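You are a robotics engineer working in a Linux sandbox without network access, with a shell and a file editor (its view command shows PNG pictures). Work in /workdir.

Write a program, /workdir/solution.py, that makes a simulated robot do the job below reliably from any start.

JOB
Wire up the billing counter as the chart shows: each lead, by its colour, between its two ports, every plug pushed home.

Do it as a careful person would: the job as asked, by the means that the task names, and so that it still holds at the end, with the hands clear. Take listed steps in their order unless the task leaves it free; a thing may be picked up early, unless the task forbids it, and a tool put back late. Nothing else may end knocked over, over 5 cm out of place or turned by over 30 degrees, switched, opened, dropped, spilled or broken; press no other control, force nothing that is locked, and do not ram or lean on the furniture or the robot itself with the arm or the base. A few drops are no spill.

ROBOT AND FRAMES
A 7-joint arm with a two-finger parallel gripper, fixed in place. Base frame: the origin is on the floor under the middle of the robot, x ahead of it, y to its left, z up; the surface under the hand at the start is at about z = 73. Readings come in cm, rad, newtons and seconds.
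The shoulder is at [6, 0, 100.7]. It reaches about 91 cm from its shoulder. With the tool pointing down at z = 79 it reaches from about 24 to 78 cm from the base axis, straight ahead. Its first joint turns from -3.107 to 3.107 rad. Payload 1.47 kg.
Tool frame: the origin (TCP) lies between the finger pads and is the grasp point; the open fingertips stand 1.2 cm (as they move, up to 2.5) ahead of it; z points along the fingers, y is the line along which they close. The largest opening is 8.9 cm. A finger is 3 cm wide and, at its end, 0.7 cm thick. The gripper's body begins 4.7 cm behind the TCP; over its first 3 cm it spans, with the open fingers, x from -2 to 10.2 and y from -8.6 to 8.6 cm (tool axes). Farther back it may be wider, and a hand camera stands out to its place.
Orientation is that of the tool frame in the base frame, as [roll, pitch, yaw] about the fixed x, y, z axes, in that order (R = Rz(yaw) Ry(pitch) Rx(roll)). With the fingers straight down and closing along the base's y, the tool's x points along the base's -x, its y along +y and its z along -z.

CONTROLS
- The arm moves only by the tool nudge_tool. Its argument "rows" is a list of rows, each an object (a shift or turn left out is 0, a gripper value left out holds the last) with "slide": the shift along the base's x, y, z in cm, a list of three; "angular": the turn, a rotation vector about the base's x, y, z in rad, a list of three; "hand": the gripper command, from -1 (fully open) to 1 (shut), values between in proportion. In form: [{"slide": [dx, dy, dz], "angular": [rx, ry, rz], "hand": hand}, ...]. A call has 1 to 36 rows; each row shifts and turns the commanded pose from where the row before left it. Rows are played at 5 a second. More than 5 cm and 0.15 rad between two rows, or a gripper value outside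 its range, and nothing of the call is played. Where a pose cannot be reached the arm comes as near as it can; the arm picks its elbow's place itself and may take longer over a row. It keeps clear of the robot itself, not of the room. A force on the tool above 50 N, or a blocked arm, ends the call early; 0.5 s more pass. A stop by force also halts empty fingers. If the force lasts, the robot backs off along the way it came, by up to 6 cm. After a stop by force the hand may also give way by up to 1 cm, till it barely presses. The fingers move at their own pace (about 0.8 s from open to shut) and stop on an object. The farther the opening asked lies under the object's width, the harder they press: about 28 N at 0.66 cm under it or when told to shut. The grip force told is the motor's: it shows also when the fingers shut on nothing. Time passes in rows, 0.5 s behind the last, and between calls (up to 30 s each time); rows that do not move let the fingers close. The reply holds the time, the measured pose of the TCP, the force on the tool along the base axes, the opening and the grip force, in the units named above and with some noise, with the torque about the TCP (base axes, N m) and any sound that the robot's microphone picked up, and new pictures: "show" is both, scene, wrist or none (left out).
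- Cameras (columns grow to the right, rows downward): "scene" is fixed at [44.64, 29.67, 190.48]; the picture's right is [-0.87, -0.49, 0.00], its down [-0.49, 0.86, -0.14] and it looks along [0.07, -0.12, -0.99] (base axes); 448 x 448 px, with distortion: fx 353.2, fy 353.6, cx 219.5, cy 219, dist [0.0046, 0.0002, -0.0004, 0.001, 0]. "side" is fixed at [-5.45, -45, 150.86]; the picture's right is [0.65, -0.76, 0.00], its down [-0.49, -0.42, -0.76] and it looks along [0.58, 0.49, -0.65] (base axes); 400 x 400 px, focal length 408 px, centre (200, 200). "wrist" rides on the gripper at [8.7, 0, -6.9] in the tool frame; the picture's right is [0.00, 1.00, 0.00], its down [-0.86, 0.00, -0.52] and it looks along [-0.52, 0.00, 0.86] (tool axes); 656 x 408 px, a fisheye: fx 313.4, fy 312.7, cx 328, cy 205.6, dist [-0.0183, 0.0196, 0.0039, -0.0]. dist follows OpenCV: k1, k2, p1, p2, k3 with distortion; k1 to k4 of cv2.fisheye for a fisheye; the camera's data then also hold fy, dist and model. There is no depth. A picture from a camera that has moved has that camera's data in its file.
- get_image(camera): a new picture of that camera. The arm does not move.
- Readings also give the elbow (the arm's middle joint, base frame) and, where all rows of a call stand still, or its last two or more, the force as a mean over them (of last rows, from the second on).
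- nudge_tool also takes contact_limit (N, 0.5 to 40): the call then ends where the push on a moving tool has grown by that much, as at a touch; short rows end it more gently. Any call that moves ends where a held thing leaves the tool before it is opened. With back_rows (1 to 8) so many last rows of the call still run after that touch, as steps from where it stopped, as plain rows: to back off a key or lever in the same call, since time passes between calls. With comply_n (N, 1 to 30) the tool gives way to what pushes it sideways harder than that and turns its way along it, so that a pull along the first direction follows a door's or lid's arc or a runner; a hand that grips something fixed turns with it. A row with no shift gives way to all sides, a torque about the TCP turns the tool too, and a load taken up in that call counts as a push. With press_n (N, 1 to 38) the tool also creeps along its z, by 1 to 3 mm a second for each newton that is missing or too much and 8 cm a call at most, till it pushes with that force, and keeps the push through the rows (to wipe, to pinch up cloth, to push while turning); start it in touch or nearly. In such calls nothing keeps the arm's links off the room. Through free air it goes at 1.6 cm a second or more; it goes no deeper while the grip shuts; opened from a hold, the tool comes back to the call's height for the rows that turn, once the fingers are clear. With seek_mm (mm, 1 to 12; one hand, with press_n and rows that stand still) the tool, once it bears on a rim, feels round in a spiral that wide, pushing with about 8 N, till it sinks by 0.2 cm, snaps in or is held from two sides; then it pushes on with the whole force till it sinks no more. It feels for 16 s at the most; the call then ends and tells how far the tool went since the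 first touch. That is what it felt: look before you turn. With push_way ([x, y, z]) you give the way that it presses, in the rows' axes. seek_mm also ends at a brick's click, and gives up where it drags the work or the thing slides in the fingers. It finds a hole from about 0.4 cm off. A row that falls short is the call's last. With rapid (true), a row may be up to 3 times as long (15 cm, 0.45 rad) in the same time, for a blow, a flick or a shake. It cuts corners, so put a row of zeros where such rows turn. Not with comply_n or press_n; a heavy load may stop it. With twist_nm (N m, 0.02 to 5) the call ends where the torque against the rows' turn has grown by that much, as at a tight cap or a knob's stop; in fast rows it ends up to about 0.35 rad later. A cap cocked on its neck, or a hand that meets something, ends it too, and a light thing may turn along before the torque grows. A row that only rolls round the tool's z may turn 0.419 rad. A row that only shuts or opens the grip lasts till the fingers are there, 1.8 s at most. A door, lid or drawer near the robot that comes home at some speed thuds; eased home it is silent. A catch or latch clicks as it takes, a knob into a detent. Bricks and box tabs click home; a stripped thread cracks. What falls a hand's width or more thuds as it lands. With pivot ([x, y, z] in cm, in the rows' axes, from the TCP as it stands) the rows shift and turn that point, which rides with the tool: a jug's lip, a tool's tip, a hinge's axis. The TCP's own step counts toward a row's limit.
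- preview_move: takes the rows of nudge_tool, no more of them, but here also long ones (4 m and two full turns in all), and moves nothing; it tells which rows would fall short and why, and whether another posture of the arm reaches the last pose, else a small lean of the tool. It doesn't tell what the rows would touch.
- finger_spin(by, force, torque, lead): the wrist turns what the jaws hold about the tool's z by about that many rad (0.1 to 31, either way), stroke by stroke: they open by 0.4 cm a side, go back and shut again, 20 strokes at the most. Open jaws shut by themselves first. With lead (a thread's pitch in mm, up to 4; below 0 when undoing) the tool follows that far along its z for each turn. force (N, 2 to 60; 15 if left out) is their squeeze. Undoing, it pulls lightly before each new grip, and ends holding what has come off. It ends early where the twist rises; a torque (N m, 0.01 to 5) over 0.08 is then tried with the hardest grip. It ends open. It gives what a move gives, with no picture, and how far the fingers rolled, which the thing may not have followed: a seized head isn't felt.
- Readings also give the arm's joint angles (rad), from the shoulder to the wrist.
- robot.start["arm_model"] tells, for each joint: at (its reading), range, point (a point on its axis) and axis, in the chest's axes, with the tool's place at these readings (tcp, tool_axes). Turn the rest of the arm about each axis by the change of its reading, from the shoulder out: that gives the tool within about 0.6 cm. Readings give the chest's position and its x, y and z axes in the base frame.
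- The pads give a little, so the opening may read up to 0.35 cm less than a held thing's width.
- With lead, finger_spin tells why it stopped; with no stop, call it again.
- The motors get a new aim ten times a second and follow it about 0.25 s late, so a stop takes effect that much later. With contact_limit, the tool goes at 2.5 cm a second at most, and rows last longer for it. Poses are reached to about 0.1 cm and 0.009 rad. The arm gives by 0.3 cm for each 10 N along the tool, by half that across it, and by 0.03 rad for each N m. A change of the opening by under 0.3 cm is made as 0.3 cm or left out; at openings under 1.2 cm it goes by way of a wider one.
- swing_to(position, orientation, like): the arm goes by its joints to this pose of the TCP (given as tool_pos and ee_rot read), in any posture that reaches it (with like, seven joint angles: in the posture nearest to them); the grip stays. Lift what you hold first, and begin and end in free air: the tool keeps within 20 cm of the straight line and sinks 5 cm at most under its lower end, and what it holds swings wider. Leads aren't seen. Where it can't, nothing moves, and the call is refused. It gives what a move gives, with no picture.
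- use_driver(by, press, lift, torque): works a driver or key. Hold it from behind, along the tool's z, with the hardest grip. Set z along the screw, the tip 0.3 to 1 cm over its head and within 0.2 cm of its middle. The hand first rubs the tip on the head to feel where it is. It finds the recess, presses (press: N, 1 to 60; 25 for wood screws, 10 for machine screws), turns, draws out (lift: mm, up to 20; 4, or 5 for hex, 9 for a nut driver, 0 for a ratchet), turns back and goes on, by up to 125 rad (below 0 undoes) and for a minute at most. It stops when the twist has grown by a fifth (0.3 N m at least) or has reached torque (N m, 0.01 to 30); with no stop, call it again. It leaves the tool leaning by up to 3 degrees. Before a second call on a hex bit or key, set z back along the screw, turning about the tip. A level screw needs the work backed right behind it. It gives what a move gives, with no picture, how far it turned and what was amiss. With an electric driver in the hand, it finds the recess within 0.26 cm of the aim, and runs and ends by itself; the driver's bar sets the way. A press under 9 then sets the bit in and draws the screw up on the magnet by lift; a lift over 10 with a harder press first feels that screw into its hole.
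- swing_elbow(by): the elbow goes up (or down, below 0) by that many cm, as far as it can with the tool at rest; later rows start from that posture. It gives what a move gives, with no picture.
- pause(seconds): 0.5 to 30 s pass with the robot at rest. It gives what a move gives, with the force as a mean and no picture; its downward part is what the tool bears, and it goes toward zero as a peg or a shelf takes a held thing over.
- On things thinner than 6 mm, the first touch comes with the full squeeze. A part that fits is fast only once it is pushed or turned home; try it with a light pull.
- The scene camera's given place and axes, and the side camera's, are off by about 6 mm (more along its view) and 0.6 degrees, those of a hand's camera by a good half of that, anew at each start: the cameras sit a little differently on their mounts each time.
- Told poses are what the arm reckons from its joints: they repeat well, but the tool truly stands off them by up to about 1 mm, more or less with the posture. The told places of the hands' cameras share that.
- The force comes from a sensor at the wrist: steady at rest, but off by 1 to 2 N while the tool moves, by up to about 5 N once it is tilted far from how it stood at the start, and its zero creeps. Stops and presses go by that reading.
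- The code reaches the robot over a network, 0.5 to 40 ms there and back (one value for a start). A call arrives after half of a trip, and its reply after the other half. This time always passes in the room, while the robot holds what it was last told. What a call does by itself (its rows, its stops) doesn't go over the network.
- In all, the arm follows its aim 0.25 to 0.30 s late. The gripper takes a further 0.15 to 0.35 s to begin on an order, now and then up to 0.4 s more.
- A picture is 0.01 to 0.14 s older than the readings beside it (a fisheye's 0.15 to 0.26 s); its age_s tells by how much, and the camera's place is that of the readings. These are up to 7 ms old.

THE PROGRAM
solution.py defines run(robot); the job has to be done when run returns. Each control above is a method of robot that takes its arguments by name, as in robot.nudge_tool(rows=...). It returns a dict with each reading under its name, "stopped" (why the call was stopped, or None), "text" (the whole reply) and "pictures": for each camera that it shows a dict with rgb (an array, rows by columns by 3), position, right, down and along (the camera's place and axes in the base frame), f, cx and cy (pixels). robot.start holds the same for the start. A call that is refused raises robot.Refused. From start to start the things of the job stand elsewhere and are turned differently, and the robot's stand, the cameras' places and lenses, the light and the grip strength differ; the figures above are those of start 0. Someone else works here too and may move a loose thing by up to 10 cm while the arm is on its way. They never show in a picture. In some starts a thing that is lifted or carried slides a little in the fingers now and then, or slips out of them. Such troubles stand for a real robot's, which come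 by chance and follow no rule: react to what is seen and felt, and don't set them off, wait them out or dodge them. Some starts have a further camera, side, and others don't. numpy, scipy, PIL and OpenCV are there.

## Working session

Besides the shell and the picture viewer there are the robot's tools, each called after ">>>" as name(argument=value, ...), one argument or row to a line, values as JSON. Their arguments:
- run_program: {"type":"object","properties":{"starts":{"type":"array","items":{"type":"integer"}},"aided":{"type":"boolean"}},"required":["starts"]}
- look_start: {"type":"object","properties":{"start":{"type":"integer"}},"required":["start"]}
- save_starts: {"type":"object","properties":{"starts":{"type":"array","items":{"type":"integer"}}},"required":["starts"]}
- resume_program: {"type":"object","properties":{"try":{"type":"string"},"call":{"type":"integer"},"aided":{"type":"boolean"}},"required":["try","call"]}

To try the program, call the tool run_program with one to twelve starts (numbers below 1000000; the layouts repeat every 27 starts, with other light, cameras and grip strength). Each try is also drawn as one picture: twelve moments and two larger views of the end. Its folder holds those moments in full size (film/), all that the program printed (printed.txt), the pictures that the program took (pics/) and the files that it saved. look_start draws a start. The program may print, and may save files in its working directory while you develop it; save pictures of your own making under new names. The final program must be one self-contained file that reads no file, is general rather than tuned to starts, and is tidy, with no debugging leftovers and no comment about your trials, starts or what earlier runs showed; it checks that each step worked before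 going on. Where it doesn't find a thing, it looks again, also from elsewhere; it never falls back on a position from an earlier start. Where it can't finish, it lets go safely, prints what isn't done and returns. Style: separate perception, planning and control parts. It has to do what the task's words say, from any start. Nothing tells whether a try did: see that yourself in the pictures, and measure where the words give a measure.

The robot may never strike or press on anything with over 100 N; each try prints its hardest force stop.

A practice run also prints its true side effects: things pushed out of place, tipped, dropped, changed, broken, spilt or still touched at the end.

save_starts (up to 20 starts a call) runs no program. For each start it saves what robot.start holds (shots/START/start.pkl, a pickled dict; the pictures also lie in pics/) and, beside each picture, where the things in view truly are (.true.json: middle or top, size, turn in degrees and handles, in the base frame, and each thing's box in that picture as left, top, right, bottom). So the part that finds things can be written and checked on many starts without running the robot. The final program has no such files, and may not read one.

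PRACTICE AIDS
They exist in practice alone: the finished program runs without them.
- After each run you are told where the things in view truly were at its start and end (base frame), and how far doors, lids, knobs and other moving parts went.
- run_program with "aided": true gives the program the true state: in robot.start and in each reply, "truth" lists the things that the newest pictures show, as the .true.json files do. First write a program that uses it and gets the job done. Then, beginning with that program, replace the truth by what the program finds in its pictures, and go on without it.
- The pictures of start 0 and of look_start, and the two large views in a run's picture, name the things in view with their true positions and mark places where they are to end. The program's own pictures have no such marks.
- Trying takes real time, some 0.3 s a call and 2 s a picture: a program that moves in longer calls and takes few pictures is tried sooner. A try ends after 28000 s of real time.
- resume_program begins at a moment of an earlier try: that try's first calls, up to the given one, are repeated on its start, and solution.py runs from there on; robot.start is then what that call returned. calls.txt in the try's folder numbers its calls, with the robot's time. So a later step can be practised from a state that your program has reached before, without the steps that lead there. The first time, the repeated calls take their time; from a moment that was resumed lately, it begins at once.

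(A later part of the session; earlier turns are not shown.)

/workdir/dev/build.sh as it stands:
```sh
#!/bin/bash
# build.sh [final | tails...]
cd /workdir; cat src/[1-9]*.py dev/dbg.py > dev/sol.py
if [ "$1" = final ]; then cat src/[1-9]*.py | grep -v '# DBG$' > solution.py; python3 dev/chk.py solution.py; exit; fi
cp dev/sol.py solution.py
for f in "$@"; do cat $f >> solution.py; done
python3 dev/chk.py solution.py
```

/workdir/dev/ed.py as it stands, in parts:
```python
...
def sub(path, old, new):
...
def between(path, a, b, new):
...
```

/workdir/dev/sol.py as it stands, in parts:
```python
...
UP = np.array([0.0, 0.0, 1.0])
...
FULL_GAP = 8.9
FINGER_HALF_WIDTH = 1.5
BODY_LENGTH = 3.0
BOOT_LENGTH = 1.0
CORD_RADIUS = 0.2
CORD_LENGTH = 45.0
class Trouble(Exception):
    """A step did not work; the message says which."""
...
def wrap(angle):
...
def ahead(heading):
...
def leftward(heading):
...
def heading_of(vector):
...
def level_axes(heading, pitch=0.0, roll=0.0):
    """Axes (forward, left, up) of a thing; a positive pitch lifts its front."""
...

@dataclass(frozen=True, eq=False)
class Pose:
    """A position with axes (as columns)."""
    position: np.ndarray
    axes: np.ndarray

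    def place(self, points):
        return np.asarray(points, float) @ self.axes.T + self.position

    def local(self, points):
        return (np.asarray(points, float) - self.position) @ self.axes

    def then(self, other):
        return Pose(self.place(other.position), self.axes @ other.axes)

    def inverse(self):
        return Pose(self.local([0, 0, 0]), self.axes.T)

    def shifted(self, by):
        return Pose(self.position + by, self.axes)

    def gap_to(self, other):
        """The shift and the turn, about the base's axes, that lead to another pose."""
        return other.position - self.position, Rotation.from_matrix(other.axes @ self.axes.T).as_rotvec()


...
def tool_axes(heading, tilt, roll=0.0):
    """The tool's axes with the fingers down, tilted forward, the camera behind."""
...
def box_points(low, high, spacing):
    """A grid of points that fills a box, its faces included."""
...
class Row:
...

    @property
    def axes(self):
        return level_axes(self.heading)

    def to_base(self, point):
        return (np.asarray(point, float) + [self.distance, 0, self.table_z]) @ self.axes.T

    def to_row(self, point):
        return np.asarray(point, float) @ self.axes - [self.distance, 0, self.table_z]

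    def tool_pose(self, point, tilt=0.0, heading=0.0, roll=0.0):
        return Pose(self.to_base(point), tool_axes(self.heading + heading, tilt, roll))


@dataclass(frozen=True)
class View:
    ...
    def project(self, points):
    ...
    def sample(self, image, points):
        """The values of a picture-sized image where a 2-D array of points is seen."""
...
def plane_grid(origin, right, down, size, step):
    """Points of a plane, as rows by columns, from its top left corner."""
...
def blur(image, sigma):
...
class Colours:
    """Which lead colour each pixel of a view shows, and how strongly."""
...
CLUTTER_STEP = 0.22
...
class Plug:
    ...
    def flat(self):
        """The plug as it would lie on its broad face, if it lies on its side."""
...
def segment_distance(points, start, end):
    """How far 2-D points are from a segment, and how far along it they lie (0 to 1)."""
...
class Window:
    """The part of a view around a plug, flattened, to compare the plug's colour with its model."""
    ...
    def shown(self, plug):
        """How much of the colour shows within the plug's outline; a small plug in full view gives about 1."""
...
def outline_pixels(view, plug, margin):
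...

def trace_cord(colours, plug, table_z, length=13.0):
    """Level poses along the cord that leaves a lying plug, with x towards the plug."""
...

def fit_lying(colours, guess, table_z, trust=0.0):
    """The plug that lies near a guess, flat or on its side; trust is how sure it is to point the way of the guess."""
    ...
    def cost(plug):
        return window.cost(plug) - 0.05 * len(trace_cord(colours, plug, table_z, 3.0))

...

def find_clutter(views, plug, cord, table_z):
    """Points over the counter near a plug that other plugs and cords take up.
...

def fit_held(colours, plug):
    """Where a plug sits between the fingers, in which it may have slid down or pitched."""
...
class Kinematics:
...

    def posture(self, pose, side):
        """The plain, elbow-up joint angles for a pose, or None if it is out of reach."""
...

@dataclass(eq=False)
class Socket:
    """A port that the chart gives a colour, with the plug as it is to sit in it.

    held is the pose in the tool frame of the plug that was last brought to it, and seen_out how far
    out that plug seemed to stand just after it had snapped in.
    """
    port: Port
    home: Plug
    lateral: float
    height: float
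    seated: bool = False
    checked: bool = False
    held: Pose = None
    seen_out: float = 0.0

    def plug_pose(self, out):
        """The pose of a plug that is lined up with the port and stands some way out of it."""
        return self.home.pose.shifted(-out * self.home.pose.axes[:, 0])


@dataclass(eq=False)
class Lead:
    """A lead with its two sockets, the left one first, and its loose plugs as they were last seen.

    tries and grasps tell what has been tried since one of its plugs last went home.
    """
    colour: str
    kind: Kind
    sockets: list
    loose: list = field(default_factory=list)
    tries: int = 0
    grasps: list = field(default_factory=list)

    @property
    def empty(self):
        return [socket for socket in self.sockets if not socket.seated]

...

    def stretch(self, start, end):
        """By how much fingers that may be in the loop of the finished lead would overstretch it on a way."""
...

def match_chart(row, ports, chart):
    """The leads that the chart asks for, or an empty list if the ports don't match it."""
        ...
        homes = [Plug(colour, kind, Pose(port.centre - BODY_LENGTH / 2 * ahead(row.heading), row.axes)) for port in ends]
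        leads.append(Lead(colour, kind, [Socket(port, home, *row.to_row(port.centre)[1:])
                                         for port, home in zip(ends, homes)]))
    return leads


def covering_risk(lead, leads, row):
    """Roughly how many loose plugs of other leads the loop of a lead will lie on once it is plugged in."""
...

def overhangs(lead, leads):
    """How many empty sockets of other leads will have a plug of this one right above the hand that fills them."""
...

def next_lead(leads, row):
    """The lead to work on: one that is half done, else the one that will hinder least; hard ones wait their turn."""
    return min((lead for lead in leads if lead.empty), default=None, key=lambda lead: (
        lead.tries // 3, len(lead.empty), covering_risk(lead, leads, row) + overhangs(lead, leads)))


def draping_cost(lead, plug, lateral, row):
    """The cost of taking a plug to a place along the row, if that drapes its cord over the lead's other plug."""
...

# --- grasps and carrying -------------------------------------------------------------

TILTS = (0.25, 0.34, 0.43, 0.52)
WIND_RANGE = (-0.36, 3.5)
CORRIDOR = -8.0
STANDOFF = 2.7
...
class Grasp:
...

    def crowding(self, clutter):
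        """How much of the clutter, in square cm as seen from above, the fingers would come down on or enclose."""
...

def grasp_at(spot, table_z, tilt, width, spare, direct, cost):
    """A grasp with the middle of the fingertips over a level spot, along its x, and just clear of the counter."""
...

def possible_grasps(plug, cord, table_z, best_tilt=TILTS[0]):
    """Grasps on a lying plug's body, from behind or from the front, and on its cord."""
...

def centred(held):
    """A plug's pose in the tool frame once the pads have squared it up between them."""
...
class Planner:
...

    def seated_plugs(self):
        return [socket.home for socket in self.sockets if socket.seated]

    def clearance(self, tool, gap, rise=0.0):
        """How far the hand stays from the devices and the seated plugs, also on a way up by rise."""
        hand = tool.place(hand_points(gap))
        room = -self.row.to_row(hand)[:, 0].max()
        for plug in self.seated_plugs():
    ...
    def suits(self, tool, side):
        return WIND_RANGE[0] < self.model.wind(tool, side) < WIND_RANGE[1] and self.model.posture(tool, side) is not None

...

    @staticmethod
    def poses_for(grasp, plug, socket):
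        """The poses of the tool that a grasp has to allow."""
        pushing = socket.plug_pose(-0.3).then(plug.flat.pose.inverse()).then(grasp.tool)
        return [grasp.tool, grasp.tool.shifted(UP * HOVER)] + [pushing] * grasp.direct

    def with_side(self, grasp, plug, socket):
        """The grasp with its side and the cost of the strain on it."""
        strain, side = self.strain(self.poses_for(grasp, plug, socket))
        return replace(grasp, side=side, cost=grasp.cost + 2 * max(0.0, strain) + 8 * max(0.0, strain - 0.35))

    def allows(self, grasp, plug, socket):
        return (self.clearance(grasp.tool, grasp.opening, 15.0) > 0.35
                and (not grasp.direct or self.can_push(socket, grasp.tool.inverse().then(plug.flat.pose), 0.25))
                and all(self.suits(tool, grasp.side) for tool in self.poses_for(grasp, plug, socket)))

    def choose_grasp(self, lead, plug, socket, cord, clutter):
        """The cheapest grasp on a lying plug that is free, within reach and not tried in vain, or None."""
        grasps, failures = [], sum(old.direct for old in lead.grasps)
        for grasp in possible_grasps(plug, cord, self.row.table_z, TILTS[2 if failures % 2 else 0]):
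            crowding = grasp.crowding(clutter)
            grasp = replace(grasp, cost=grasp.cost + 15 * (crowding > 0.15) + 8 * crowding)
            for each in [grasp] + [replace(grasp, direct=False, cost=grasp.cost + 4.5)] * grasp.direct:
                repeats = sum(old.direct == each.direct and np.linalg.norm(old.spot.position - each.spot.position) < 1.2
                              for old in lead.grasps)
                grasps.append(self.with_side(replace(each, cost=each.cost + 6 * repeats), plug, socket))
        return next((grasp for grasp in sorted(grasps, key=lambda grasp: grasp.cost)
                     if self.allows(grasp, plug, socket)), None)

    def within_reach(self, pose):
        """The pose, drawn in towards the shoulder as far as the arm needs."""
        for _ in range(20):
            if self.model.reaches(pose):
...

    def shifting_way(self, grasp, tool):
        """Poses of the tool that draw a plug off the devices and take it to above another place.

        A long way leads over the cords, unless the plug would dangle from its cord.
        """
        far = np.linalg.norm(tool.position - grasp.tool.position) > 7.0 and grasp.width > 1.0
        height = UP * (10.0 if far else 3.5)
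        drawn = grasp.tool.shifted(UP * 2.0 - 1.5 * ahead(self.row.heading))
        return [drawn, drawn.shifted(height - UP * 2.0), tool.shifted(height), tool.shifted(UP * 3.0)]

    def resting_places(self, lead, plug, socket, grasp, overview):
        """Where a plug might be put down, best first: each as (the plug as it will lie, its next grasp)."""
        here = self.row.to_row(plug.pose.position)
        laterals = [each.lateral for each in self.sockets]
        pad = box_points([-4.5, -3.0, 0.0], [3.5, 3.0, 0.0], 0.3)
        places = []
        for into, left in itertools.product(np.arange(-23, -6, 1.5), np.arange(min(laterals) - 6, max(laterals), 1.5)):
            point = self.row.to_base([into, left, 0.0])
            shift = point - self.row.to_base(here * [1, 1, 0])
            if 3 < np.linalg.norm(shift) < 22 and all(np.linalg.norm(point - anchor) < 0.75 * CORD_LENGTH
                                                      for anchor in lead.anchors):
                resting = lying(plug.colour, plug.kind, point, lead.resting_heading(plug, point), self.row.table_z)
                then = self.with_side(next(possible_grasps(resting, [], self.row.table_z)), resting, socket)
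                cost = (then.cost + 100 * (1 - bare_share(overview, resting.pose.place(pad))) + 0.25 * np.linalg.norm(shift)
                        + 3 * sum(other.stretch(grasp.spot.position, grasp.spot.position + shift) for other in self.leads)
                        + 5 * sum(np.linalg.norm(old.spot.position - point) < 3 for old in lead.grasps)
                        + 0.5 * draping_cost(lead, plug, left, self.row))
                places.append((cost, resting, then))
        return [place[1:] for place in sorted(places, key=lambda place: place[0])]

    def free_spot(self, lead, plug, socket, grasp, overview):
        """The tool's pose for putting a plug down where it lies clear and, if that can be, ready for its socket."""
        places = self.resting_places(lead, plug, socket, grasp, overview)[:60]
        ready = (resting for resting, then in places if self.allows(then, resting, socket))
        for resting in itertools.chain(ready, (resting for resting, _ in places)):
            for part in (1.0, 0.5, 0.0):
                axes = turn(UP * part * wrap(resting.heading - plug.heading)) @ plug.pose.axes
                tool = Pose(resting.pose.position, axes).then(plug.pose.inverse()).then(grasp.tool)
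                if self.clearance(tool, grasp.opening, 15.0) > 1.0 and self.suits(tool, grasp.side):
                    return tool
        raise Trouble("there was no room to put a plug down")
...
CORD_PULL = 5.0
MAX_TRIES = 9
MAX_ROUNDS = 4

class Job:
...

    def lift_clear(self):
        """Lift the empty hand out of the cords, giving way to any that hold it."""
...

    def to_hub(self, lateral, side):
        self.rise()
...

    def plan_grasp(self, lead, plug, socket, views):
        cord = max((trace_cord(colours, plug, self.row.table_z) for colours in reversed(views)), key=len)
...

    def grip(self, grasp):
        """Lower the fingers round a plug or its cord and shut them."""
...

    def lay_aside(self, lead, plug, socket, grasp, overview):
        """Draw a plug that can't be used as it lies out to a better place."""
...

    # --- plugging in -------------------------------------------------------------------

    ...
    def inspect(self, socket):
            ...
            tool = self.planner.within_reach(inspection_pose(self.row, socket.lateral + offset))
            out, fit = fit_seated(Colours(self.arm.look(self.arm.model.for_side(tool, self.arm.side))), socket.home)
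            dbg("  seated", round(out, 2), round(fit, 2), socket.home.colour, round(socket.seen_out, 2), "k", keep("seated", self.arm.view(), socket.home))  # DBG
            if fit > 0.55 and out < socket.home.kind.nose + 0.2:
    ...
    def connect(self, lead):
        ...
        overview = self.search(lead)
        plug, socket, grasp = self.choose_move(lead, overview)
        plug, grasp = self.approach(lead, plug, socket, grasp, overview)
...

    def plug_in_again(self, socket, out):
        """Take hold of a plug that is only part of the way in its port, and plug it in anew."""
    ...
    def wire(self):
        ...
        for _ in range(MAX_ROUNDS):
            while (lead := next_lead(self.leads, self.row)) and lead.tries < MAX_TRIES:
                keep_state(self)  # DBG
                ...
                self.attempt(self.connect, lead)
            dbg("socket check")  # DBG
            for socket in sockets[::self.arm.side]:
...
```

View /workdir/tmp/s.png

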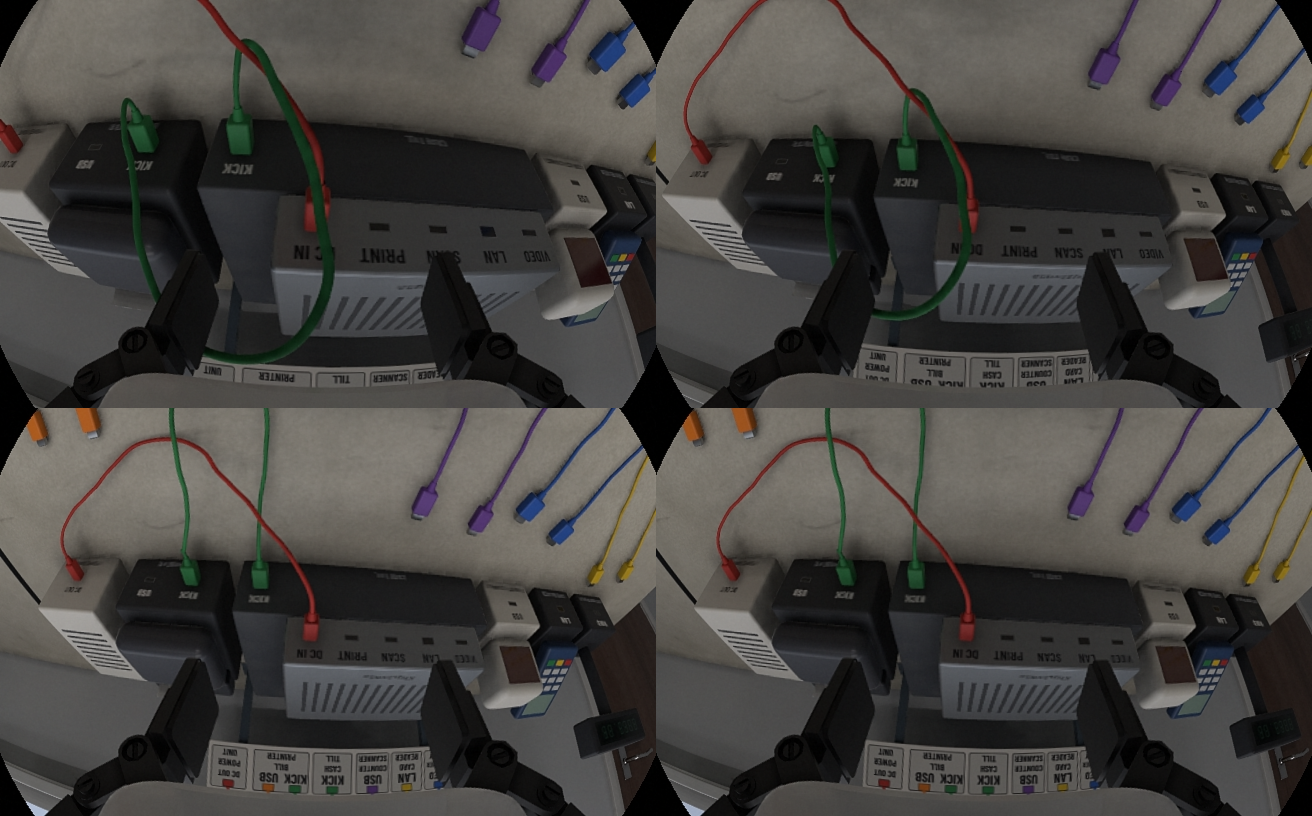

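```bash
cd /workdir; cp -r src dev/src_022; ls dev | tr '\n' ' '; grep -l "radius\|rad " dev/*.py | head; cat dev/ed.py; cat dev/sm.py; cat dev/tr.sh
```

```text
__pycache__ ba0.py base.py build.sh chk.py col.py dbg.py ed.py fing.py front.py kv.py lg.sh mont.py plugview.py seq.py sheet.py sm.py sol.py src_020 src_022 surv.py t1.py t2.py t3.py t4.py t5.py t_chart.py t_flip.py t_held.py t_held2.py t_kind.py t_lab.py t_plug.py t_reach.py t_row.py t_surv0.py t_sw.py tail_survey.py tail_x.py top.py tr.sh truth.py vw.py dev/sol.py
G,V,P,C,J=('/workdir/src/'+n for n in ('1_geometry.py','2_perception.py','3_planning.py','4_control.py','5_job.py'))
def sub(path, old, new):
    s=open(path).read(); assert s.count(old)==1,(path,old[:50],s.count(old)); open(path,'w').write(s.replace(old,new))
def between(path, a, b, new):
    s=open(path).read(); i=s.index(a); j=s.index(b,i) if b else len(s); open(path,'w').write(s[:i]+new+s[j:])
import sys,glob,re
# one line per start: sequence of tries
for d in sorted(glob.glob(f'/workdir/runs/{sys.argv[1]}_start*'),key=lambda d:int(d.split('start')[1])):
    try: L=open(d+'/log.txt').read().split('\n')
    except: print(d,'no log'); continue
    out=[]; chk=False; dev=[]
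    for l in L:
        if l.startswith('survey'): out.append('S'+l.split(']')[1].split('[')[0].strip().replace(' ','/'))
        if l.startswith('socket'): out.append(' '+l.split()[1][:2]); chk='check' in l
        if l.startswith('  aside'): out.append('~')
        if l.startswith('  held'): out.append('.' if abs(float(l.split('drop')[1].split()[0]))<.25 else '%')
        if l.startswith('  out') and 'seek' in l: out.append('s')
        if l.startswith('  out') and 'SNAP' in l: out.append(str(round(sum(float(x)**2 for x in l.split('[')[2].split(']')[0].split())**.5)))
        if l.startswith('  seated'):
            w=l.split(); ok=float(w[2])>.55
            out.append(('' if chk else '+') if ok else '-')
            if chk and ok: dev.append((float(w[1])-float(w[4]),float(w[2])))
        if 'heard' in l:
            for h in re.findall(r"heard: ([^']*)",l):
                if h!='snap': out.append('<'+h+'>')
        if l.startswith('NOTE'): out.append('{'+l[5:]+'}')
        if l.startswith('TROUBLE'): out.append('!('+' '.join(l.split()[-3:])+')')
    print(d.split('start')[1],''.join(out), f'[{min(dev)[0]:.2f} {max(dev)[0]:.2f} f{min(f for _,f in dev):.2f}]' if dev else '')
#!/bin/bash
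# tr.sh RUN_start colour : plug/aside/trouble lines of that colour's tries
awk -v c="$2" '/^socket/{on=($2==c)} on && /^socket|^  plug|^  aside|^TROUBLE|^NOTE|^  held/' /workdir/runs/$1/log.txt | sed 's/  */ /g; s/direct/D/; s/ASIDE/A/; s/ side / s/; s/ tilt / t/; s/ cost / c/; s/ cord / L/' | cut -c1-110
```

```bash
cd /workdir/dev; python3 - <<'E'
from ed import *
# ---------------- perception
between(V,'def trace_cord','def fit_lying','''def trace_cord(colours, plug, table_z, length=18.0, covered=0.45):
    """Level poses along the cord that leaves a lying plug, with x towards the plug.

    covered is how much another colour counts, as the cord may run beneath it.
    """
    cover, step = colours.cover(plug.colour) + covered * colours.others(plug.colour), 0.5
    point, heading = plug.pose.place([-BODY_LENGTH / 2 - BOOT_LENGTH, 0, 0]), plug.heading
    poses = []
    while len(poses) * step < length:
        point[2] = max(point[2] - 0.04, table_z + CORD_RADIUS)
        headings = heading + np.linspace(-0.4, 0.4, 17)
        rays = point - np.array([ahead(each) for each in headings])[:, None] * np.linspace(0.3, 1.8, 9)[:, None]
        support = blur(colours.view.sample(cover, rays).mean(1), 1.5).ravel()
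        if support.max() < 0.35:
            break
        heading = headings[support.argmax()]
        point = point - step * ahead(heading)
        poses.append(Pose(point.copy(), level_axes(heading)))
    return poses


def cord_offset(colours, colour, spot):
    """The shift across a spot to where a view shows a cord of a colour, or None if there is none."""
    across = np.linspace(-1.0, 1.0, 21)
    strip = plane_grid(spot.place([-0.8, across[0], 0]), spot.axes[:, 0], spot.axes[:, 1], (1.6, 2.0), 0.1)
    support = blur(colours.view.sample(colours.cover(colour) * colours.open, strip).mean(1), 1.5).ravel()
    best = np.argmax(support - 0.15 * np.abs(across))
    return across[best] * spot.axes[:, 1] if support[best] > 0.35 else None


''')
sub(V,"trace_cord(colours, plug, table_z, 3.0))","trace_cord(colours, plug, table_z, 3.0, covered=0.2))")
between(V,'def find_clutter','def fit_held','''def own_pixels(colours, plug, cord):
    """1 where a view shows a plug and the traced part of its cord."""
    view = colours.view
    mask = outline_pixels(view, plug, 0.25)
    for spot in [plug.pose.shifted(-2.0 * plug.pose.axes[:, 0])] + cord:
        radius = 0.55 * view.focal[0] / np.linalg.norm(spot.position - view.position)
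        cv2.circle(mask, np.round(view.project(spot.position)).astype(int).tolist(), round(radius), 1, -1)
    return mask * colours.mask(plug.colour)


def find_clutter(views, plug, cord, table_z):
    """Points over the counter near a plug that other plugs and cords take up.

    A point is taken if all the views that see it show the same colour there.  Where only one view
    sees it, its height can't be told, and what shows is taken to lie on the counter.
    """
    points = box_points([-18, -10, 0.2], [6, 10, 8.0], CLUTTER_STEP)
    points = Pose(np.array([*plug.pose.position[:2], table_z]), level_axes(plug.heading)).place(points)
    bits, witnesses = np.full(len(points), 255, np.uint8), np.zeros(len(points), int)
    for colours in views:
        image = np.uint8(2.0 ** colours.index * (1 - own_pixels(colours, plug, cord)))
        columns, rows = np.clip(np.round(colours.view.project(points)).astype(int), 0, np.array(image.shape[::-1]) - 1).T
        seen = colours.open[rows, columns] > 0
        bits, witnesses = np.where(seen, bits & image[rows, columns], bits), witnesses + seen
        points, bits, witnesses = points[bits > 0], bits[bits > 0], witnesses[bits > 0]
    return points[(witnesses > 1) | ((witnesses == 1) & (points[:, 2] < table_z + 0.7))]


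def find_obstacles(colours, row, plug):
    """Points of the counter round a plug that a view does not show to be bare, but for the plug and its cord."""
    corner = row.to_base([-3.0, row.to_row(plug.pose.position)[1] + 25.0, 0.4])
    grid = plane_grid(corner, -leftward(row.heading), -ahead(row.heading), (50.0, 22.0), 0.2)
    own = own_pixels(colours, plug, trace_cord(colours, plug, row.table_z))
    bare = colours.view.sample(((colours.index < 0) + own) * colours.open, grid)
    return grid[::2, ::2][cv2.erode(bare, np.ones((2, 2)))[::2, ::2] < 0.5]


''')
# ---------------- planning
sub(P,'''    def posture(self, pose, side):''','''    def can_wind(self, pose, side):
        """Whether the last joint gets to a pose with the help of the elbow, which the robot's body may hem in."""
        radius = np.linalg.norm((pose.position - self.shoulder)[:2])
        elbow = np.interp(radius, (52, 70), (0.58, 0.33)) if side * self.bearing(pose) > -0.5 else 0.22
        return -elbow < self.wind(pose, side) < 3.5

    def posture(self, pose, side):''')
sub(P,"WIND_RANGE = (-0.36, 3.5)\n","")
sub(P,"return WIND_RANGE[0] < self.model.wind(tool, side) < WIND_RANGE[1] and self.model.posture(tool, side) is not None","return self.model.can_wind(tool, side) and self.model.posture(tool, side) is not None")
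between(P,'@dataclass(eq=False)\nclass Lead','    def stretch','''@dataclass(eq=False)
class Lead:
    """A lead with its two sockets, the left one first, and its loose plugs as they were last seen.

    loop holds points of the counter where its cord will lie once it is plugged in, and clearings counts the
    tries to take other plugs from there.  tries and grasps tell what was tried since one of its plugs went home.
    """
    colour: str
    kind: Kind
    sockets: list
    loop: np.ndarray
    loose: list = field(default_factory=list)
    clearings: int = 0
    tries: int = 0
    grasps: list = field(default_factory=list)

    @property
    def empty(self):
        return [socket for socket in self.sockets if not socket.seated]

    @property
    def anchors(self):
        """Where the cord leaves the plugs that are seated."""
        return [socket.plug_pose(BODY_LENGTH / 2 + BOOT_LENGTH).position for socket in self.sockets if socket.seated]

    def resting_heading(self, plug, point):
        """How a plug will point if it is put down at a point: away from the middle of its springy cord."""
        def from_middle(place):
            middle = plug.pose.place([-CORD_LENGTH / 2, 0, 0])[:2]
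            for end in (self.anchors + [place]) * 5:
                middle = end[:2] + CORD_LENGTH / 2 * ahead(heading_of(middle - end[:2]))[:2]
            return heading_of(place[:2] - middle)

        kink = wrap(plug.heading - from_middle(plug.pose.position))
        return from_middle(point) + np.clip(0.7 * kink, -0.5, 0.5)

''')
between(P,'def match_chart','def match_chart','''@dataclass(frozen=True, eq=False)
class Move:
    """A loose plug with the socket that it is meant for, and any other lead whose loop it has to leave first."""
    lead: Lead
    plug: Plug
    socket: Socket
    yields_to: Lead = None


def loop_between(sockets, row):
    """Points of the counter on the arch that a cord makes between two sockets."""
    left, right = (socket.lateral for socket in sockets)
    part = (1 - np.cos(np.linspace(0, math.pi, 160))) / 2
    depth = math.sqrt(max((CORD_LENGTH / 2 - 2) ** 2 - (left - right) ** 2 / 4, 1.0))
    bulge = np.sin(math.pi * part).clip(0) ** np.clip((left - right) / 27, 0.3, 1.15)
    return row.to_base(np.column_stack([-4 - depth * bulge, left + (right - left) * part, 0 * part]))


def room_beside(pose, points, front=1.0, back=-2.0):
    """How far points of the counter are from a stretch of a pose's x axis: by default, a plug's place to grip."""
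    ends = pose.place([[front, 0, 0], [back, 0, 0]])[:, :2]
    return segment_distance(np.reshape(points, (-1, 3))[:, :2], *ends)[0].min(initial=100.0)


''')
sub(P,'''        leads.append(Lead(colour, kind, [Socket(port, home, *row.to_row(port.centre)[1:])
                                         for port, home in zip(ends, homes)]))
''','''        sockets = [Socket(port, home, *row.to_row(port.centre)[1:]) for port, home in zip(ends, homes)]
        leads.append(Lead(colour, kind, sockets, loop_between(sockets, row)))
''')
between(P,'def covering_risk','def overhangs','''def foreign_plugs(lead, leads):
    return [(other, plug) for other in leads if other is not lead for plug in other.loose]


def plugs_in_the_way(lead, leads):
    """The loose plugs of other leads on which the loop of a lead would come down, each with its lead."""
    return [(other, plug) for other, plug in foreign_plugs(lead, leads) if room_beside(plug.pose, lead.loop) < 2.0]


def covering_risk(lead, leads):
    """Roughly how many loose plugs of other leads the loop of a lead will lie on or fence in."""
    fence = np.float32(lead.loop[:, :2])
    return sum(np.clip(2.0 - room_beside(plug.pose, lead.loop) / 1.5, 0, 1)
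               + 0.4 * (cv2.pointPolygonTest(fence, plug.pose.place([-2, 0, 0])[:2].tolist(), False) > 0)
               for _, plug in foreign_plugs(lead, leads))


''')
sub(P,"def next_lead(leads, row):","def next_lead(leads):")
sub(P,"covering_risk(lead, leads, row) + overhangs","covering_risk(lead, leads) + overhangs")
between(P,'def draping_cost','# --- grasps','''def draping_cost(move, lateral, row):
    """The cost of taking a plug to a place along the row, if that drapes its cord over the lead's other plug."""
    here = row.to_row(move.plug.pose.position)[1]
    others = [row.to_row(each.pose.position)[1] for each in move.lead.others(move.plug)]
    return sum(np.clip(12 - 2 * np.sign(here - other) * (lateral - other), 0, 20) for other in others)


def pairing_cost(move, row):
    """The cost of taking a plug to a socket first, if that crosses the lead."""
    here, to_left = row.to_row(move.plug.pose.position)[1], move.socket is move.lead.sockets[0]
    crossed = any((here > row.to_row(each.pose.position)[1]) != to_left for each in move.lead.others(move.plug))
    return 16 * crossed + draping_cost(move, move.socket.lateral, row)


''')
between(P,'    def crowding','def grasp_at','''    @property
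    def on_cord(self):
        return self.width < 1.0

    def shifted(self, by):
        return replace(self, spot=self.spot.shifted(by), tool=self.tool.shifted(by))

    def crowding(self, clutter, margin):
        """How much of the clutter, in square cm as seen from above, lies between the fingers or within a margin."""
        local = self.spot.local(clutter)
        inside = (np.abs(local[:, 0]) < FINGER_HALF_WIDTH + 0.15) & (np.abs(local[:, 1]) < self.opening / 2 + margin)
        return len(np.unique(clutter[inside, :2].round(2), axis=0)) * CLUTTER_STEP ** 2


''')
between(P,'def possible_grasps','def centred','''def body_grasps(plug, table_z, best_tilt=TILTS[0]):
    """Grasps on a lying plug's body, from behind or from the front."""
    level, width = Pose(plug.pose.position, level_axes(plug.heading)), plug.kind.width
    for spare, narrow in ((1.6, 0.0), (0.9, 0.6)):
        for back, tilt in itertools.product((0.6, 1.0, 1.4), TILTS):
            spot = level.shifted(-(back - (tilt - TILTS[0])) * level.axes[:, 0])
            grasp = grasp_at(spot, table_z, tilt, width, spare, True, narrow + back + 0.75 + 3 * abs(tilt - best_tilt))
            yield grasp
            yield replace(grasp, direct=False, cost=grasp.cost + 4.5)
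        for back, tilt, flip in itertools.product((-1.8, -0.9, 0.0, 0.9, 2.0), (0.0, 0.25, 0.5), (0.0, math.pi)):
            spot = Pose(level.place([-back, 0, 0]), level_axes(plug.heading + flip))
            yield grasp_at(spot, table_z, tilt, width, spare, False, 6 + narrow + abs(back) + abs(tilt - 0.2) + flip)


def cord_grasps(cord, table_z, loops):
    """Grasps on a plug's cord, best near the plug and where it can be drawn back without meeting other loops."""
    for (index, spot), tilt in itertools.product(list(enumerate(cord))[3:28:2], (0.0, 0.2)):
        fenced = room_beside(spot, loops, 0.0, -7.0) < 1.0
        yield grasp_at(spot, table_z, tilt, 2 * CORD_RADIUS, 1.2, False, 11 + 0.15 * index + tilt + 4 * fenced)


''')
between(P,'    def seated_plugs','    def clearance','''    def seated_plugs(self):
        return [socket.home for socket in self.sockets if socket.seated]

    def finished_loops(self):
        return [lead.loop for lead in self.leads if not lead.empty]

''')
between(P,'    @staticmethod\n    def poses_for','    def within_reach','''    @staticmethod
    def poses_for(grasp, move):
        """The poses of the tool that a grasp has to allow."""
        pushing = move.socket.plug_pose(-0.3).then(move.plug.flat.pose.inverse()).then(grasp.tool)
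        return [grasp.tool, grasp.tool.shifted(UP * HOVER)] + [pushing] * grasp.direct

    def with_side(self, grasp, move):
        """The grasp with its side and the cost of the strain on it."""
        strain, side = self.strain(self.poses_for(grasp, move))
        return replace(grasp, side=side, cost=grasp.cost + 2 * max(0.0, strain) + 8 * max(0.0, strain - 0.35))

    def allows(self, grasp, move):
        held = grasp.tool.inverse().then(move.plug.flat.pose)
        return (self.clearance(grasp.tool, grasp.opening, 15.0) > 0.35
                and (not grasp.direct or self.can_push(move.socket, held, 0.25))
                and all(self.suits(tool, grasp.side) for tool in self.poses_for(grasp, move)))

    def choose_grasp(self, move, cord, clutter):
        """The cheapest grasp on a lying plug that is free, within reach and not tried in vain, or None."""
        tried, table_z, grasps = move.lead.grasps, self.row.table_z, []
        best_tilt = TILTS[2 if sum(old.direct for old in tried) % 2 else 0]
        on_body = body_grasps(move.plug, table_z, best_tilt) if move.plug.fit else []
        for grasp in itertools.chain(on_body, cord_grasps(cord, table_z, self.finished_loops())):
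            crowded = grasp.crowding(clutter, 0.35) > 0.15
            if not (grasp.direct and (crowded or move.yields_to)):
                repeats = sum(old.direct == grasp.direct and np.linalg.norm(old.spot.position - grasp.spot.position) < 1.2
                              for old in tried)
                cost = grasp.cost + 18 * crowded + 4 * grasp.crowding(clutter, 0.9) + 6 * repeats
                grasps.append(self.with_side(replace(grasp, cost=cost), move))
        return next((grasp for grasp in sorted(grasps, key=lambda grasp: grasp.cost) if self.allows(grasp, move)), None)

''')
between(P,'    def shifting_way',None,'''    def shifting_way(self, grasp, tool):
        """Poses of the tool that take a plug to above another place: on its cord it is dragged, else it is carried."""
        if grasp.on_cord:
            return [grasp.tool.shifted(UP), tool.shifted(UP)]
        height = UP * (10.0 if np.linalg.norm(tool.position - grasp.tool.position) > 7.0 else 3.0)
        drawn = grasp.tool.shifted(UP * 2.0 - 1.5 * ahead(self.row.heading))
        return [drawn, drawn.shifted(height - UP * 2.0), tool.shifted(height), tool.shifted(UP * 3.0)]

    def resting_plugs(self, move, grasp):
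        """The ways in which a plug might come to lie, without passing the lead's other plug or tautening its cord."""
        plug, lead, laterals = move.plug, move.lead, [socket.lateral for socket in self.sockets]
        chord = heading_of(plug.pose.position - grasp.spot.position)
        for into, left in itertools.product(np.arange(-22.0, -6.5), np.arange(min(laterals) - 8, max(laterals) + 6)):
            point = self.row.to_base([into, left, 0.0])
            back = (plug.pose.position - point) * [1, 1, 0]
            passes = any(other.pose.local(point)[1] * other.pose.local(plug.pose.position)[1] < -1.0
                         for other in lead.others(plug))
            taut = any(np.linalg.norm(point - anchor) > 0.75 * CORD_LENGTH for anchor in lead.anchors)
            if 2.5 < np.linalg.norm(back) < 20 and not passes and not taut:
                if not grasp.on_cord:
                    yield lying(plug.colour, plug.kind, point, lead.resting_heading(plug, point), self.row.table_z)
                elif abs(wrap(heading_of(back) - chord)) < 0.8:
                    yield lying(plug.colour, plug.kind, point, heading_of(back), self.row.table_z)

    def resting_cost(self, move, grasp, resting, obstacles):
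        """The cost of laying a plug down somewhere: near things and loops, or with its cord on other plugs."""
        def cramp(points, needed=3.4, **stretch):
            return max(0.0, needed - room_beside(resting.pose, points, **stretch)) ** 2

        shift = (resting.pose.position - move.plug.pose.position) * [1, 1, 0]
        cost = (0.25 * np.linalg.norm(shift) + 6 * cramp(obstacles, front=2.0)
                + 2 * cramp([plug.pose.position for _, plug in foreign_plugs(move.lead, self.leads)], 3.0, back=-12.0)
                + 5 * sum(np.linalg.norm(old.spot.position - resting.pose.position) < 3 for old in move.lead.grasps)
                + 0.5 * draping_cost(move, self.row.to_row(resting.pose.position)[1], self.row))
        for lead in self.leads:
            weight = 6.0 if lead is move.yields_to else 3.0 if not lead.empty else 1.5 * bool(move.yields_to)
            cost += weight * (lead is not move.lead) * cramp(lead.loop)
            cost += 3 * lead.stretch(grasp.spot.position, grasp.spot.position + shift)
        return cost

    def laying_pose(self, move, grasp, resting):
        """The tool's pose that puts a plug down as it is to rest, or None.

        A plug that is held by its body is turned on towards the row, as it springs back.
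        """
        start = move.plug.pose.position
        heading = heading_of(start - grasp.spot.position) if grasp.on_cord else move.plug.heading
        extra = 0.0 if grasp.on_cord else np.clip(wrap(self.row.heading - resting.heading), -0.35, 0.35)
        held = Pose(start, level_axes(heading)).inverse().then(grasp.tool)
        for part in (1.0, 0.5, 0.0):
            axes = level_axes(heading + part * wrap(resting.heading + extra - heading))
            tool = Pose(np.array([*resting.pose.position[:2], start[2]]), axes).then(held)
            if self.clearance(tool, grasp.opening, 15.0) > 1.0 and self.suits(tool, grasp.side):
                return tool
        return None

    def free_spot(self, move, grasp, obstacles):
        """The tool's pose for putting a plug down where it lies clear and, if that can be, ready for its socket."""
        places = []
        for resting in self.resting_plugs(move, grasp):
            then = replace(move, plug=resting)
            regrasp = self.with_side(next(body_grasps(resting, self.row.table_z)), then)
            places.append((regrasp.cost + self.resting_cost(move, grasp, resting, obstacles), regrasp, then))
        places = [(cost + 12 * (not self.allows(regrasp, then)), then.plug)
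                  for cost, regrasp, then in sorted(places, key=lambda place: place[0])[:120]]
        for _, resting in sorted(places, key=lambda place: place[0]):
            if tool := self.laying_pose(move, grasp, resting):
                dbg("  aside to", self.row.to_row(resting.pose.position)[:2], round(wrap(resting.heading - self.row.heading), 2), "cost", round(_, 1), "turn", round(wrap(heading_of(tool.axes[:, 1]) - heading_of(grasp.tool.axes[:, 1])), 2))  # DBG
                return tool
        raise Trouble("there was no room to put a plug down")
''')
# ---------------- job
sub(J,"MAX_TRIES = 9\n","MAX_TRIES = 12\nMAX_CLEARINGS = 3\n")
between(J,'    def lift_clear','    def to_hub','''    def travel(self, *poses, gap=None):
        """Take the empty hand through poses, giving way to any cord that holds it."""
        for pose in poses:
            for _ in range(8):
                if self.arm.go(pose, gap=gap, limit=CORD_PULL):
                    break
                dbg("NOTE hooked", self.arm.pull.round())  # DBG
                self.give_way()
                if self.row.to_row(self.arm.pose.position)[2] > TRAVEL_HEIGHT - 2:
                    gap = FULL_GAP
            else:
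                raise Trouble("a cord holds the hand")

    def lift_clear(self):
        """Lift the empty hand out of the cords."""
        lift = self.row.table_z + TRAVEL_HEIGHT - self.arm.pose.position[2]
        if lift > 1.0:
            goal = self.planner.within_reach(self.arm.pose.shifted(UP * lift))
            try:
                self.travel(goal)
            except Trouble:
                self.travel(self.arm.model.for_side(goal.shifted(-3 * ahead(self.row.heading)), self.arm.side))

    def rise(self):
        """Leave the counter and the devices for the nearest hub; the fingers open wide, so that cords slide off."""
        self.lift_clear()
        here = self.arm.pose
        hub = hub_pose(self.row, self.arm.model.shoulder, self.lateral_of(here.position))
        upright = Pose(hub.position, tool_axes(heading_of(here.axes[:, 1]) - math.pi / 2, 0.0))
        if np.linalg.norm(hub.position - here.position) > 0.5:
            self.travel(self.arm.model.for_side(upright, self.arm.side), gap=FULL_GAP)

''')
between(J,'    def plan_grasp','    def grip','''    def plan_grasp(self, move, views):
        plug = move.plug
        cord = max((trace_cord(colours, plug, self.row.table_z) for colours in reversed(views)), key=len)
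        clutter = find_clutter(views, plug, cord, self.row.table_z)
        grasp = self.planner.choose_grasp(move, cord, clutter)
        dbg("  plug", self.row.to_row(plug.pose.position)[:2], round(wrap(plug.heading - self.row.heading), 2), round(plug.fit, 2), "cord", len(cord), "->", round(move.socket.lateral), grasp and f"{'direct' if grasp.direct else 'ASIDE'} cost {grasp.cost:.1f} at {plug.pose.local(grasp.spot.position)[0]:.1f} w{grasp.width} o{grasp.opening:.1f} side {grasp.side} tilt {math.acos(-grasp.tool.axes[2, 2]):.2f}", "k", keep("plug", views[-1].view, plug, grasp, clutter))  # DBG
        return grasp

    def choose_move(self, moves, overview):
        """The best of some moves, with its grasp."""
        options = [(grasp.cost + pairing_cost(move, self.row), move, grasp) for move in moves
                   if (grasp := self.plan_grasp(move, [overview]))]
        if not options:
            raise Trouble("no plug of the lead can be reached")
        return min(options, key=lambda option: option[0])[1:]

    def hover(self, grasp):
        """Go over the place of a grasp, and look."""
        goal = grasp.tool.shifted(UP * HOVER)
        if grasp.side != self.arm.side:
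            self.to_hub(self.lateral_of(goal.position), grasp.side)
        shift, rotation = self.arm.pose.gap_to(goal)
        if np.linalg.norm(shift) > 4.0 or np.linalg.norm(rotation) > 0.5:
            self.lift_clear()
            self.travel(*self.planner.way_over(self.arm.pose, goal, grasp.side), gap=max(grasp.opening, 3.5))
        return Colours(self.arm.look(goal, limit=CORD_PULL))

    def refit(self, plug, grasp, colours):
        """A plug as a close view shows it; its fit is zero if too little of it shows to grip its body."""
        seen = fit_lying(colours, plug, self.row.table_z, trust=0.25)
        if seen.fit > (0.55 if np.linalg.norm(seen.pose.position - plug.pose.position) < 1.5 else 0.72):
            return seen
        if not grasp.on_cord and Window(colours, plug).shown(plug) < 0.15:
            raise Trouble(f"the {plug.colour} plug was not where it had been seen")
        return replace(plug, fit=0.0)

    def approach(self, move, grasp, overview):
        """Go over a plug, and correct its pose and the grasp by what close views show."""
        views = [overview, self.hover(grasp)]
        for _ in range(3):
            move = replace(move, plug=self.refit(move.plug, grasp, views[-1]))
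            planned, grasp = grasp, self.plan_grasp(move, views)
            if grasp is None:
                raise Trouble(f"the {move.plug.colour} plug can't be reached")
            shift, rotation = planned.tool.gap_to(grasp.tool)
            if grasp.side == self.arm.side and np.linalg.norm(shift) < 2.5 and np.linalg.norm(rotation) < 0.4:
                break
            views.append(self.hover(grasp))
        if not grasp.on_cord:
            return move, grasp
        offset = cord_offset(views[-1], move.plug.colour, grasp.spot)
        if offset is None:
            raise Trouble(f"the {move.plug.colour} cord was not where it had been seen")
        return move, grasp.shifted(offset)

    def prepare(self, moves, overview):
        """Choose a move and get the hand over its plug.  A grasp is noted as tried even if that fails."""
        move, grasp = self.choose_move(moves, overview)
        move.lead.grasps.append(grasp)
        move, move.lead.grasps[-1] = self.approach(move, grasp, overview)
        return move, move.lead.grasps[-1]

''')
between(J,'    def lay_aside','    # --- plugging in','''    def lay_aside(self, move, grasp, overview):
        """Take a plug that can't stay or be used as it lies to a better place."""
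        tool = self.planner.free_spot(move, grasp, find_obstacles(overview, self.row, move.plug))
        self.grip(grasp)
        self.carry(self.planner.shifting_way(grasp, tool))
        keep("aside", self.arm.look())  # DBG
        self.arm.go(tool.shifted(UP * 0.2), step=0.8, limit=5)
        self.arm.set_gap(grasp.opening)
        self.arm.go(self.arm.pose.shifted(UP * 2.0), limit=CORD_PULL)
        self.arm.set_gap(grasp.opening + 1.8)

    def make_room(self, lead):
        """Take a plug of another lead from where the loop of this one is going to lie."""
        other, plug = plugs_in_the_way(lead, self.leads)[0]
        lateral = self.lateral_of(plug.pose.position)
        overview, found = self.overview(lateral)
        moves = [Move(other, plug, socket, yields_to=lead) for _, plug in plugs_in_the_way(lead, self.leads)
                 for socket in other.empty if plug in found[other]]
        if moves:
            self.lay_aside(*self.prepare(moves, overview), overview)
            self.overview(lateral)

''')
sub(J,'''            out, fit = fit_seated(Colours(self.arm.look(self.arm.model.for_side(tool, self.arm.side))), socket.home)
''','''            self.travel(self.arm.model.for_side(tool, self.arm.side), gap=FULL_GAP)
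            out, fit = fit_seated(Colours(self.arm.look()), socket.home)
''')
between(J,'        plug, socket, grasp = self.choose_move(lead, overview)','    def plug_in_again','''        move, grasp = self.prepare([Move(lead, *pair) for pair in itertools.product(lead.loose, lead.empty)], overview)
        if not grasp.direct:
            self.lay_aside(move, grasp, overview)
            return
        self.grip(grasp)
        start = move.plug.flat.pose
        held = centred(self.arm.pose.inverse().then(start))
        self.carry([pose.then(held.inverse()) for pose in self.planner.carrying_way(start, move.socket)])
        move.socket.held = held
        self.plug_in(move.socket)
        lead.note_home(move.plug)

''')
between(J,'            while (lead := next_lead','            dbg("socket check")','''            while (lead := next_lead(self.leads)) and lead.tries < MAX_TRIES:
                keep_state(self)  # DBG
                if lead.clearings < MAX_CLEARINGS and plugs_in_the_way(lead, self.leads):
                    lead.clearings += 1
                    dbg("socket", plugs_in_the_way(lead, self.leads)[0][0].colour.upper(), "for", lead.colour, self.arm.reply["time_s"])  # DBG
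                    self.attempt(self.make_room, lead)
                else:
                    lead.tries += 1
                    dbg("socket", lead.colour, len(lead.empty), "try", lead.tries, self.arm.reply["time_s"])  # DBG
                    self.attempt(self.connect, lead)
''')
E
cd ..; bash dev/build.sh; grep -n "lead.grasps\|move.lead.grasps" src/*.py
```

```text
unused ['load_state']
src/3_planning.py:397:        tried, table_z, grasps = move.lead.grasps, self.row.table_z, []
src/3_planning.py:479:                + 5 * sum(np.linalg.norm(old.spot.position - resting.pose.position) < 3 for old in move.lead.grasps)
src/5_job.py:221:        move.lead.grasps.append(grasp)
src/5_job.py:222:        move, move.lead.grasps[-1] = self.approach(move, grasp, overview)
src/5_job.py:223:        return move, move.lead.grasps[-1]
```

```bash
cd /workdir/dev; python3 - <<'E'
from ed import *
between(J,'    def prepare','    def grip','''    def prepare(self, moves, overview):
        """Choose a move and get the hand over its plug; the grasp is noted as tried, even if that fails."""
        move, grasp = self.choose_move(moves, overview)
        try:
            move, grasp = self.approach(move, grasp, overview)
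        finally:
            move.lead.grasps.append(grasp)
        return move, grasp

''')
between(J,'        moves = [Move(other','        if moves:','''        moves = [Move(other, plug, socket, yields_to=lead)
                 for plug, socket in itertools.product(found[other], other.empty) if lead.would_cover(plug)]
''')
sub(P,"for other in leads if other is not lead for plug in other.loose]","for other in leads if other is not lead and other.empty for plug in other.loose]")
sub(P,"if room_beside(plug.pose, lead.loop) < 2.0]","if lead.would_cover(plug)]")
sub(P,'''    def resting_heading''','''    def would_cover(self, plug):
        return room_beside(plug.pose, self.loop) < 2.0

    def resting_heading''')
sub(V,"        image = np.uint8(2.0 ** colours.index * (1 - own_pixels(colours, plug, cord)))\n","        image = np.uint8(2.0 ** colours.index * (1 - own_pixels(colours, plug, cord)))  # one bit for each colour\n")
E
cd ..; bash dev/build.sh
```

```text
unused ['load_state']
```

>>> run_program(
  starts=[15,16,17],
)

```text
start 15: the program ran to its end; ended at 1575 s after 571 calls; force stops 0; side effects: none; picture: runs/026_start15/film.png
truly, at the start (base frame, cm): yellow lead middle [13.3, 53.9, 73.4]; yellow plug middle [15.4, 67.9, 73.7], turned -26.0 degrees; yellow plug middle [22.2, 65.3, 73.7], turned -23.0 degrees; blue lead middle [15.2, 49.9, 73.4]; blue plug middle [24.5, 60.5, 73.7], turned -51.0 degrees; blue plug middle [28.4, 54.6, 73.6], turned -56.0 degrees; purple lead middle [32.2, 31.6, 73.3]; purple plug middle [33.6, 45.6, 73.6], turned -20.0 degrees; purple plug middle [40.4, 43.1, 73.6], turned -20.0 degrees; green lead middle [41.7, 19.1, 73.3]; green plug middle [41.2, 33.2, 73.7], turned -18.0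 degrees; green plug middle [48.3, 31.8, 73.7], turned -13.0 degrees; red lead middle [41.9, 12.1, 73.4]; red plug middle [49.0, 24.2, 73.7], turned -37.0 degrees; red plug middle [53.9, 19.4, 73.7], turned -47.0 degrees; orange lead middle [54.3, -5.0, 73.3]
truly, at the end (base frame, cm): yellow lead middle [26.0, 49.4, 76.7]; yellow plug middle [25.2, 66.9, 77.0], turned -44.0 degrees; yellow plug middle [42.4, 49.8, 83.4], turned -45.0 degrees; blue lead middle [21.9, 55.3, 76.4]; blue plug middle [18.0, 73.8, 77.0], turned -43.0 degrees; blue plug middle [39.3, 52.6, 83.4], turned -45.0 degrees; purple lead middle [31.2, 43.7, 76.6]; purple plug middle [32.1, 59.7, 77.1], turned -45.0 degrees; purple plug middle [45.2, 46.6, 83.3], turned -46.0 degrees; green lead middle [48.7, 24.3, 74.5]; green plug middle [55.4, 36.7, 77.0], turned -45.0 degrees; green plug middle [61.3, 30.8, 77.0], turned -45.0 degrees; red lead middle [55.0, 22.7, 76.9]; red plug middle [51.2, 40.7, 83.4], turned -45.0 degrees; red plug middle [73.8, 18.0, 77.0], turned -46.0 degrees; orange lead middle [48.2, 27.4, 76.4]
Setback: a pose was out of the arm's reach.
While putting a plug down, a pose was out of the arm's reach.
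Setback: a pose was out of the arm's reach.
While putting a plug down, a pose was out of the arm's reach.
Setback: a pose was out of the arm's reach.
All plugs are home.

start 16: the program ran to its end; ended at 1121 s after 416 calls; force stops 0; side effects: none; picture: runs/026_start16/film.png
truly, at the start (base frame, cm): yellow lead middle [36.9, 39.9, 73.3]; yellow plug middle [48.9, 47.6, 73.7], turned -72.0 degrees; yellow plug middle [51.2, 40.8, 73.7], turned -72.0 degrees; blue lead middle [31.4, 28.3, 73.3]; blue plug middle [45.5, 27.7, 73.6], turned -107.0 degrees; blue plug middle [43.3, 20.8, 73.6], turned -107.0 degrees; purple lead middle [32.5, 13.4, 73.3]; purple plug middle [46.5, 15.3, 73.6], turned -97.0 degrees; purple plug middle [45.6, 8.2, 73.6], turned -97.0 degrees; green lead middle [32.9, -2.4, 73.3]; green plug middle [46.9, 0.0, 73.7], turned -95.0 degrees; green plug middle [46.3, -7.2, 73.7], turned -95.0 degrees; red lead middle [35.0, -16.8, 73.3]; red plug middle [49.1, -16.1, 73.7], turned -102.0 degrees; red plug middle [47.6, -23.1, 73.7], turned -102.0 degrees; orange lead middle [22.5, -29.3, 73.1]
truly, at the end (base frame, cm): yellow lead middle [43.4, 21.7, 76.5]; yellow plug middle [55.1, 34.5, 76.9], turned -89.0 degrees; yellow plug middle [55.1, 10.2, 83.4], turned -90.0 degrees; blue lead middle [45.9, 27.6, 76.6]; blue plug middle [54.9, 44.4, 77.0], turned -88.0 degrees; blue plug middle [54.9, 14.4, 83.3], turned -90.0 degrees; purple lead middle [42.5, 14.5, 76.8]; purple plug middle [54.9, 24.5, 77.0], turned -89.0 degrees; purple plug middle [54.9, 6.0, 83.3], turned -92.0 degrees; green lead middle [41.6, -11.7, 74.6]; green plug middle [55.1, -8.2, 77.0], turned -90.0 degrees; green plug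 middle [55.1, -16.5, 77.0], turned -90.0 degrees; red lead middle [45.1, -17.8, 76.6]; red plug middle [55.0, -2.4, 83.3], turned -90.0 degrees; red plug middle [55.0, -34.5, 77.0], turned -90.0 degrees; orange lead middle [43.2, -9.7, 76.8]
All plugs are home.

start 17: the program ran to its end; ended at 1909 s after 661 calls; force stops 0; side effects: none; picture: runs/026_start17/film.png
truly, at the start (base frame, cm): yellow lead middle [39.2, 45.7, 73.3]; yellow plug middle [51.6, 52.8, 73.7], turned -75.0 degrees; yellow plug middle [53.5, 45.9, 73.7], turned -75.0 degrees; blue lead middle [37.9, 32.6, 73.3]; blue plug middle [51.8, 34.6, 73.6], turned -97.0 degrees; blue plug middle [51.0, 27.4, 73.6], turned -97.0 degrees; purple lead middle [35.8, 13.7, 73.3]; purple plug middle [48.7, 19.4, 73.6], turned -81.0 degrees; purple plug middle [49.9, 12.3, 73.6], turned -81.0 degrees; green lead middle [37.7, -1.5, 73.3]; green plug middle [51.7, 1.2, 73.7], turned -94.0 degrees; green plug middle [51.2, -6.0, 73.7], turned -94.0 degrees; red lead middle [38.5, -17.0, 73.3]; red plug middle [51.4, -11.5, 73.7], turned -82.0 degrees; red plug middle [52.5, -18.7, 73.7], turned -82.0 degrees; orange lead middle [30.0, -29.9, 73.3]
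truly, at the end (base frame, cm): yellow lead middle [49.0, 29.1, 77.3]; yellow plug middle [60.1, 39.5, 77.0], turned -90.0 degrees; yellow plug middle [60.1, 15.2, 83.4], turned -90.0 degrees; blue lead middle [49.7, 33.0, 76.5]; blue plug middle [59.9, 49.5, 77.0], turned -88.0 degrees; blue plug middle [59.9, 19.4, 83.4], turned -90.0 degrees; purple lead middle [47.6, 19.5, 76.9]; purple plug middle [59.9, 29.5, 77.0], turned -89.0 degrees; purple plug middle [59.9, 11.1, 83.4], turned -91.0 degrees; green lead middle [46.8, -5.9, 74.5]; green plug middle [60.1, -3.2, 77.0], turned -90.0 degrees; green plug middle [60.1, -11.5, 77.0], turned -91.0 degrees; red lead middle [51.4, -11.3, 77.2]; red plug middle [60.0, 2.6, 83.4], turned -91.0 degrees; red plug middle [59.9, -29.4, 77.0], turned -92.0 degrees; orange lead middle [49.2, -3.0, 76.9]
Setback: a blue plug did not go into its port.
Setback: the fingers came down on something.
Setback: there was no room to put a plug down.
Setback: there was no room to put a plug down.
Setback: there was no room to put a plug down.
Setback: a orange plug did not go into its port.
All plugs are home.
```

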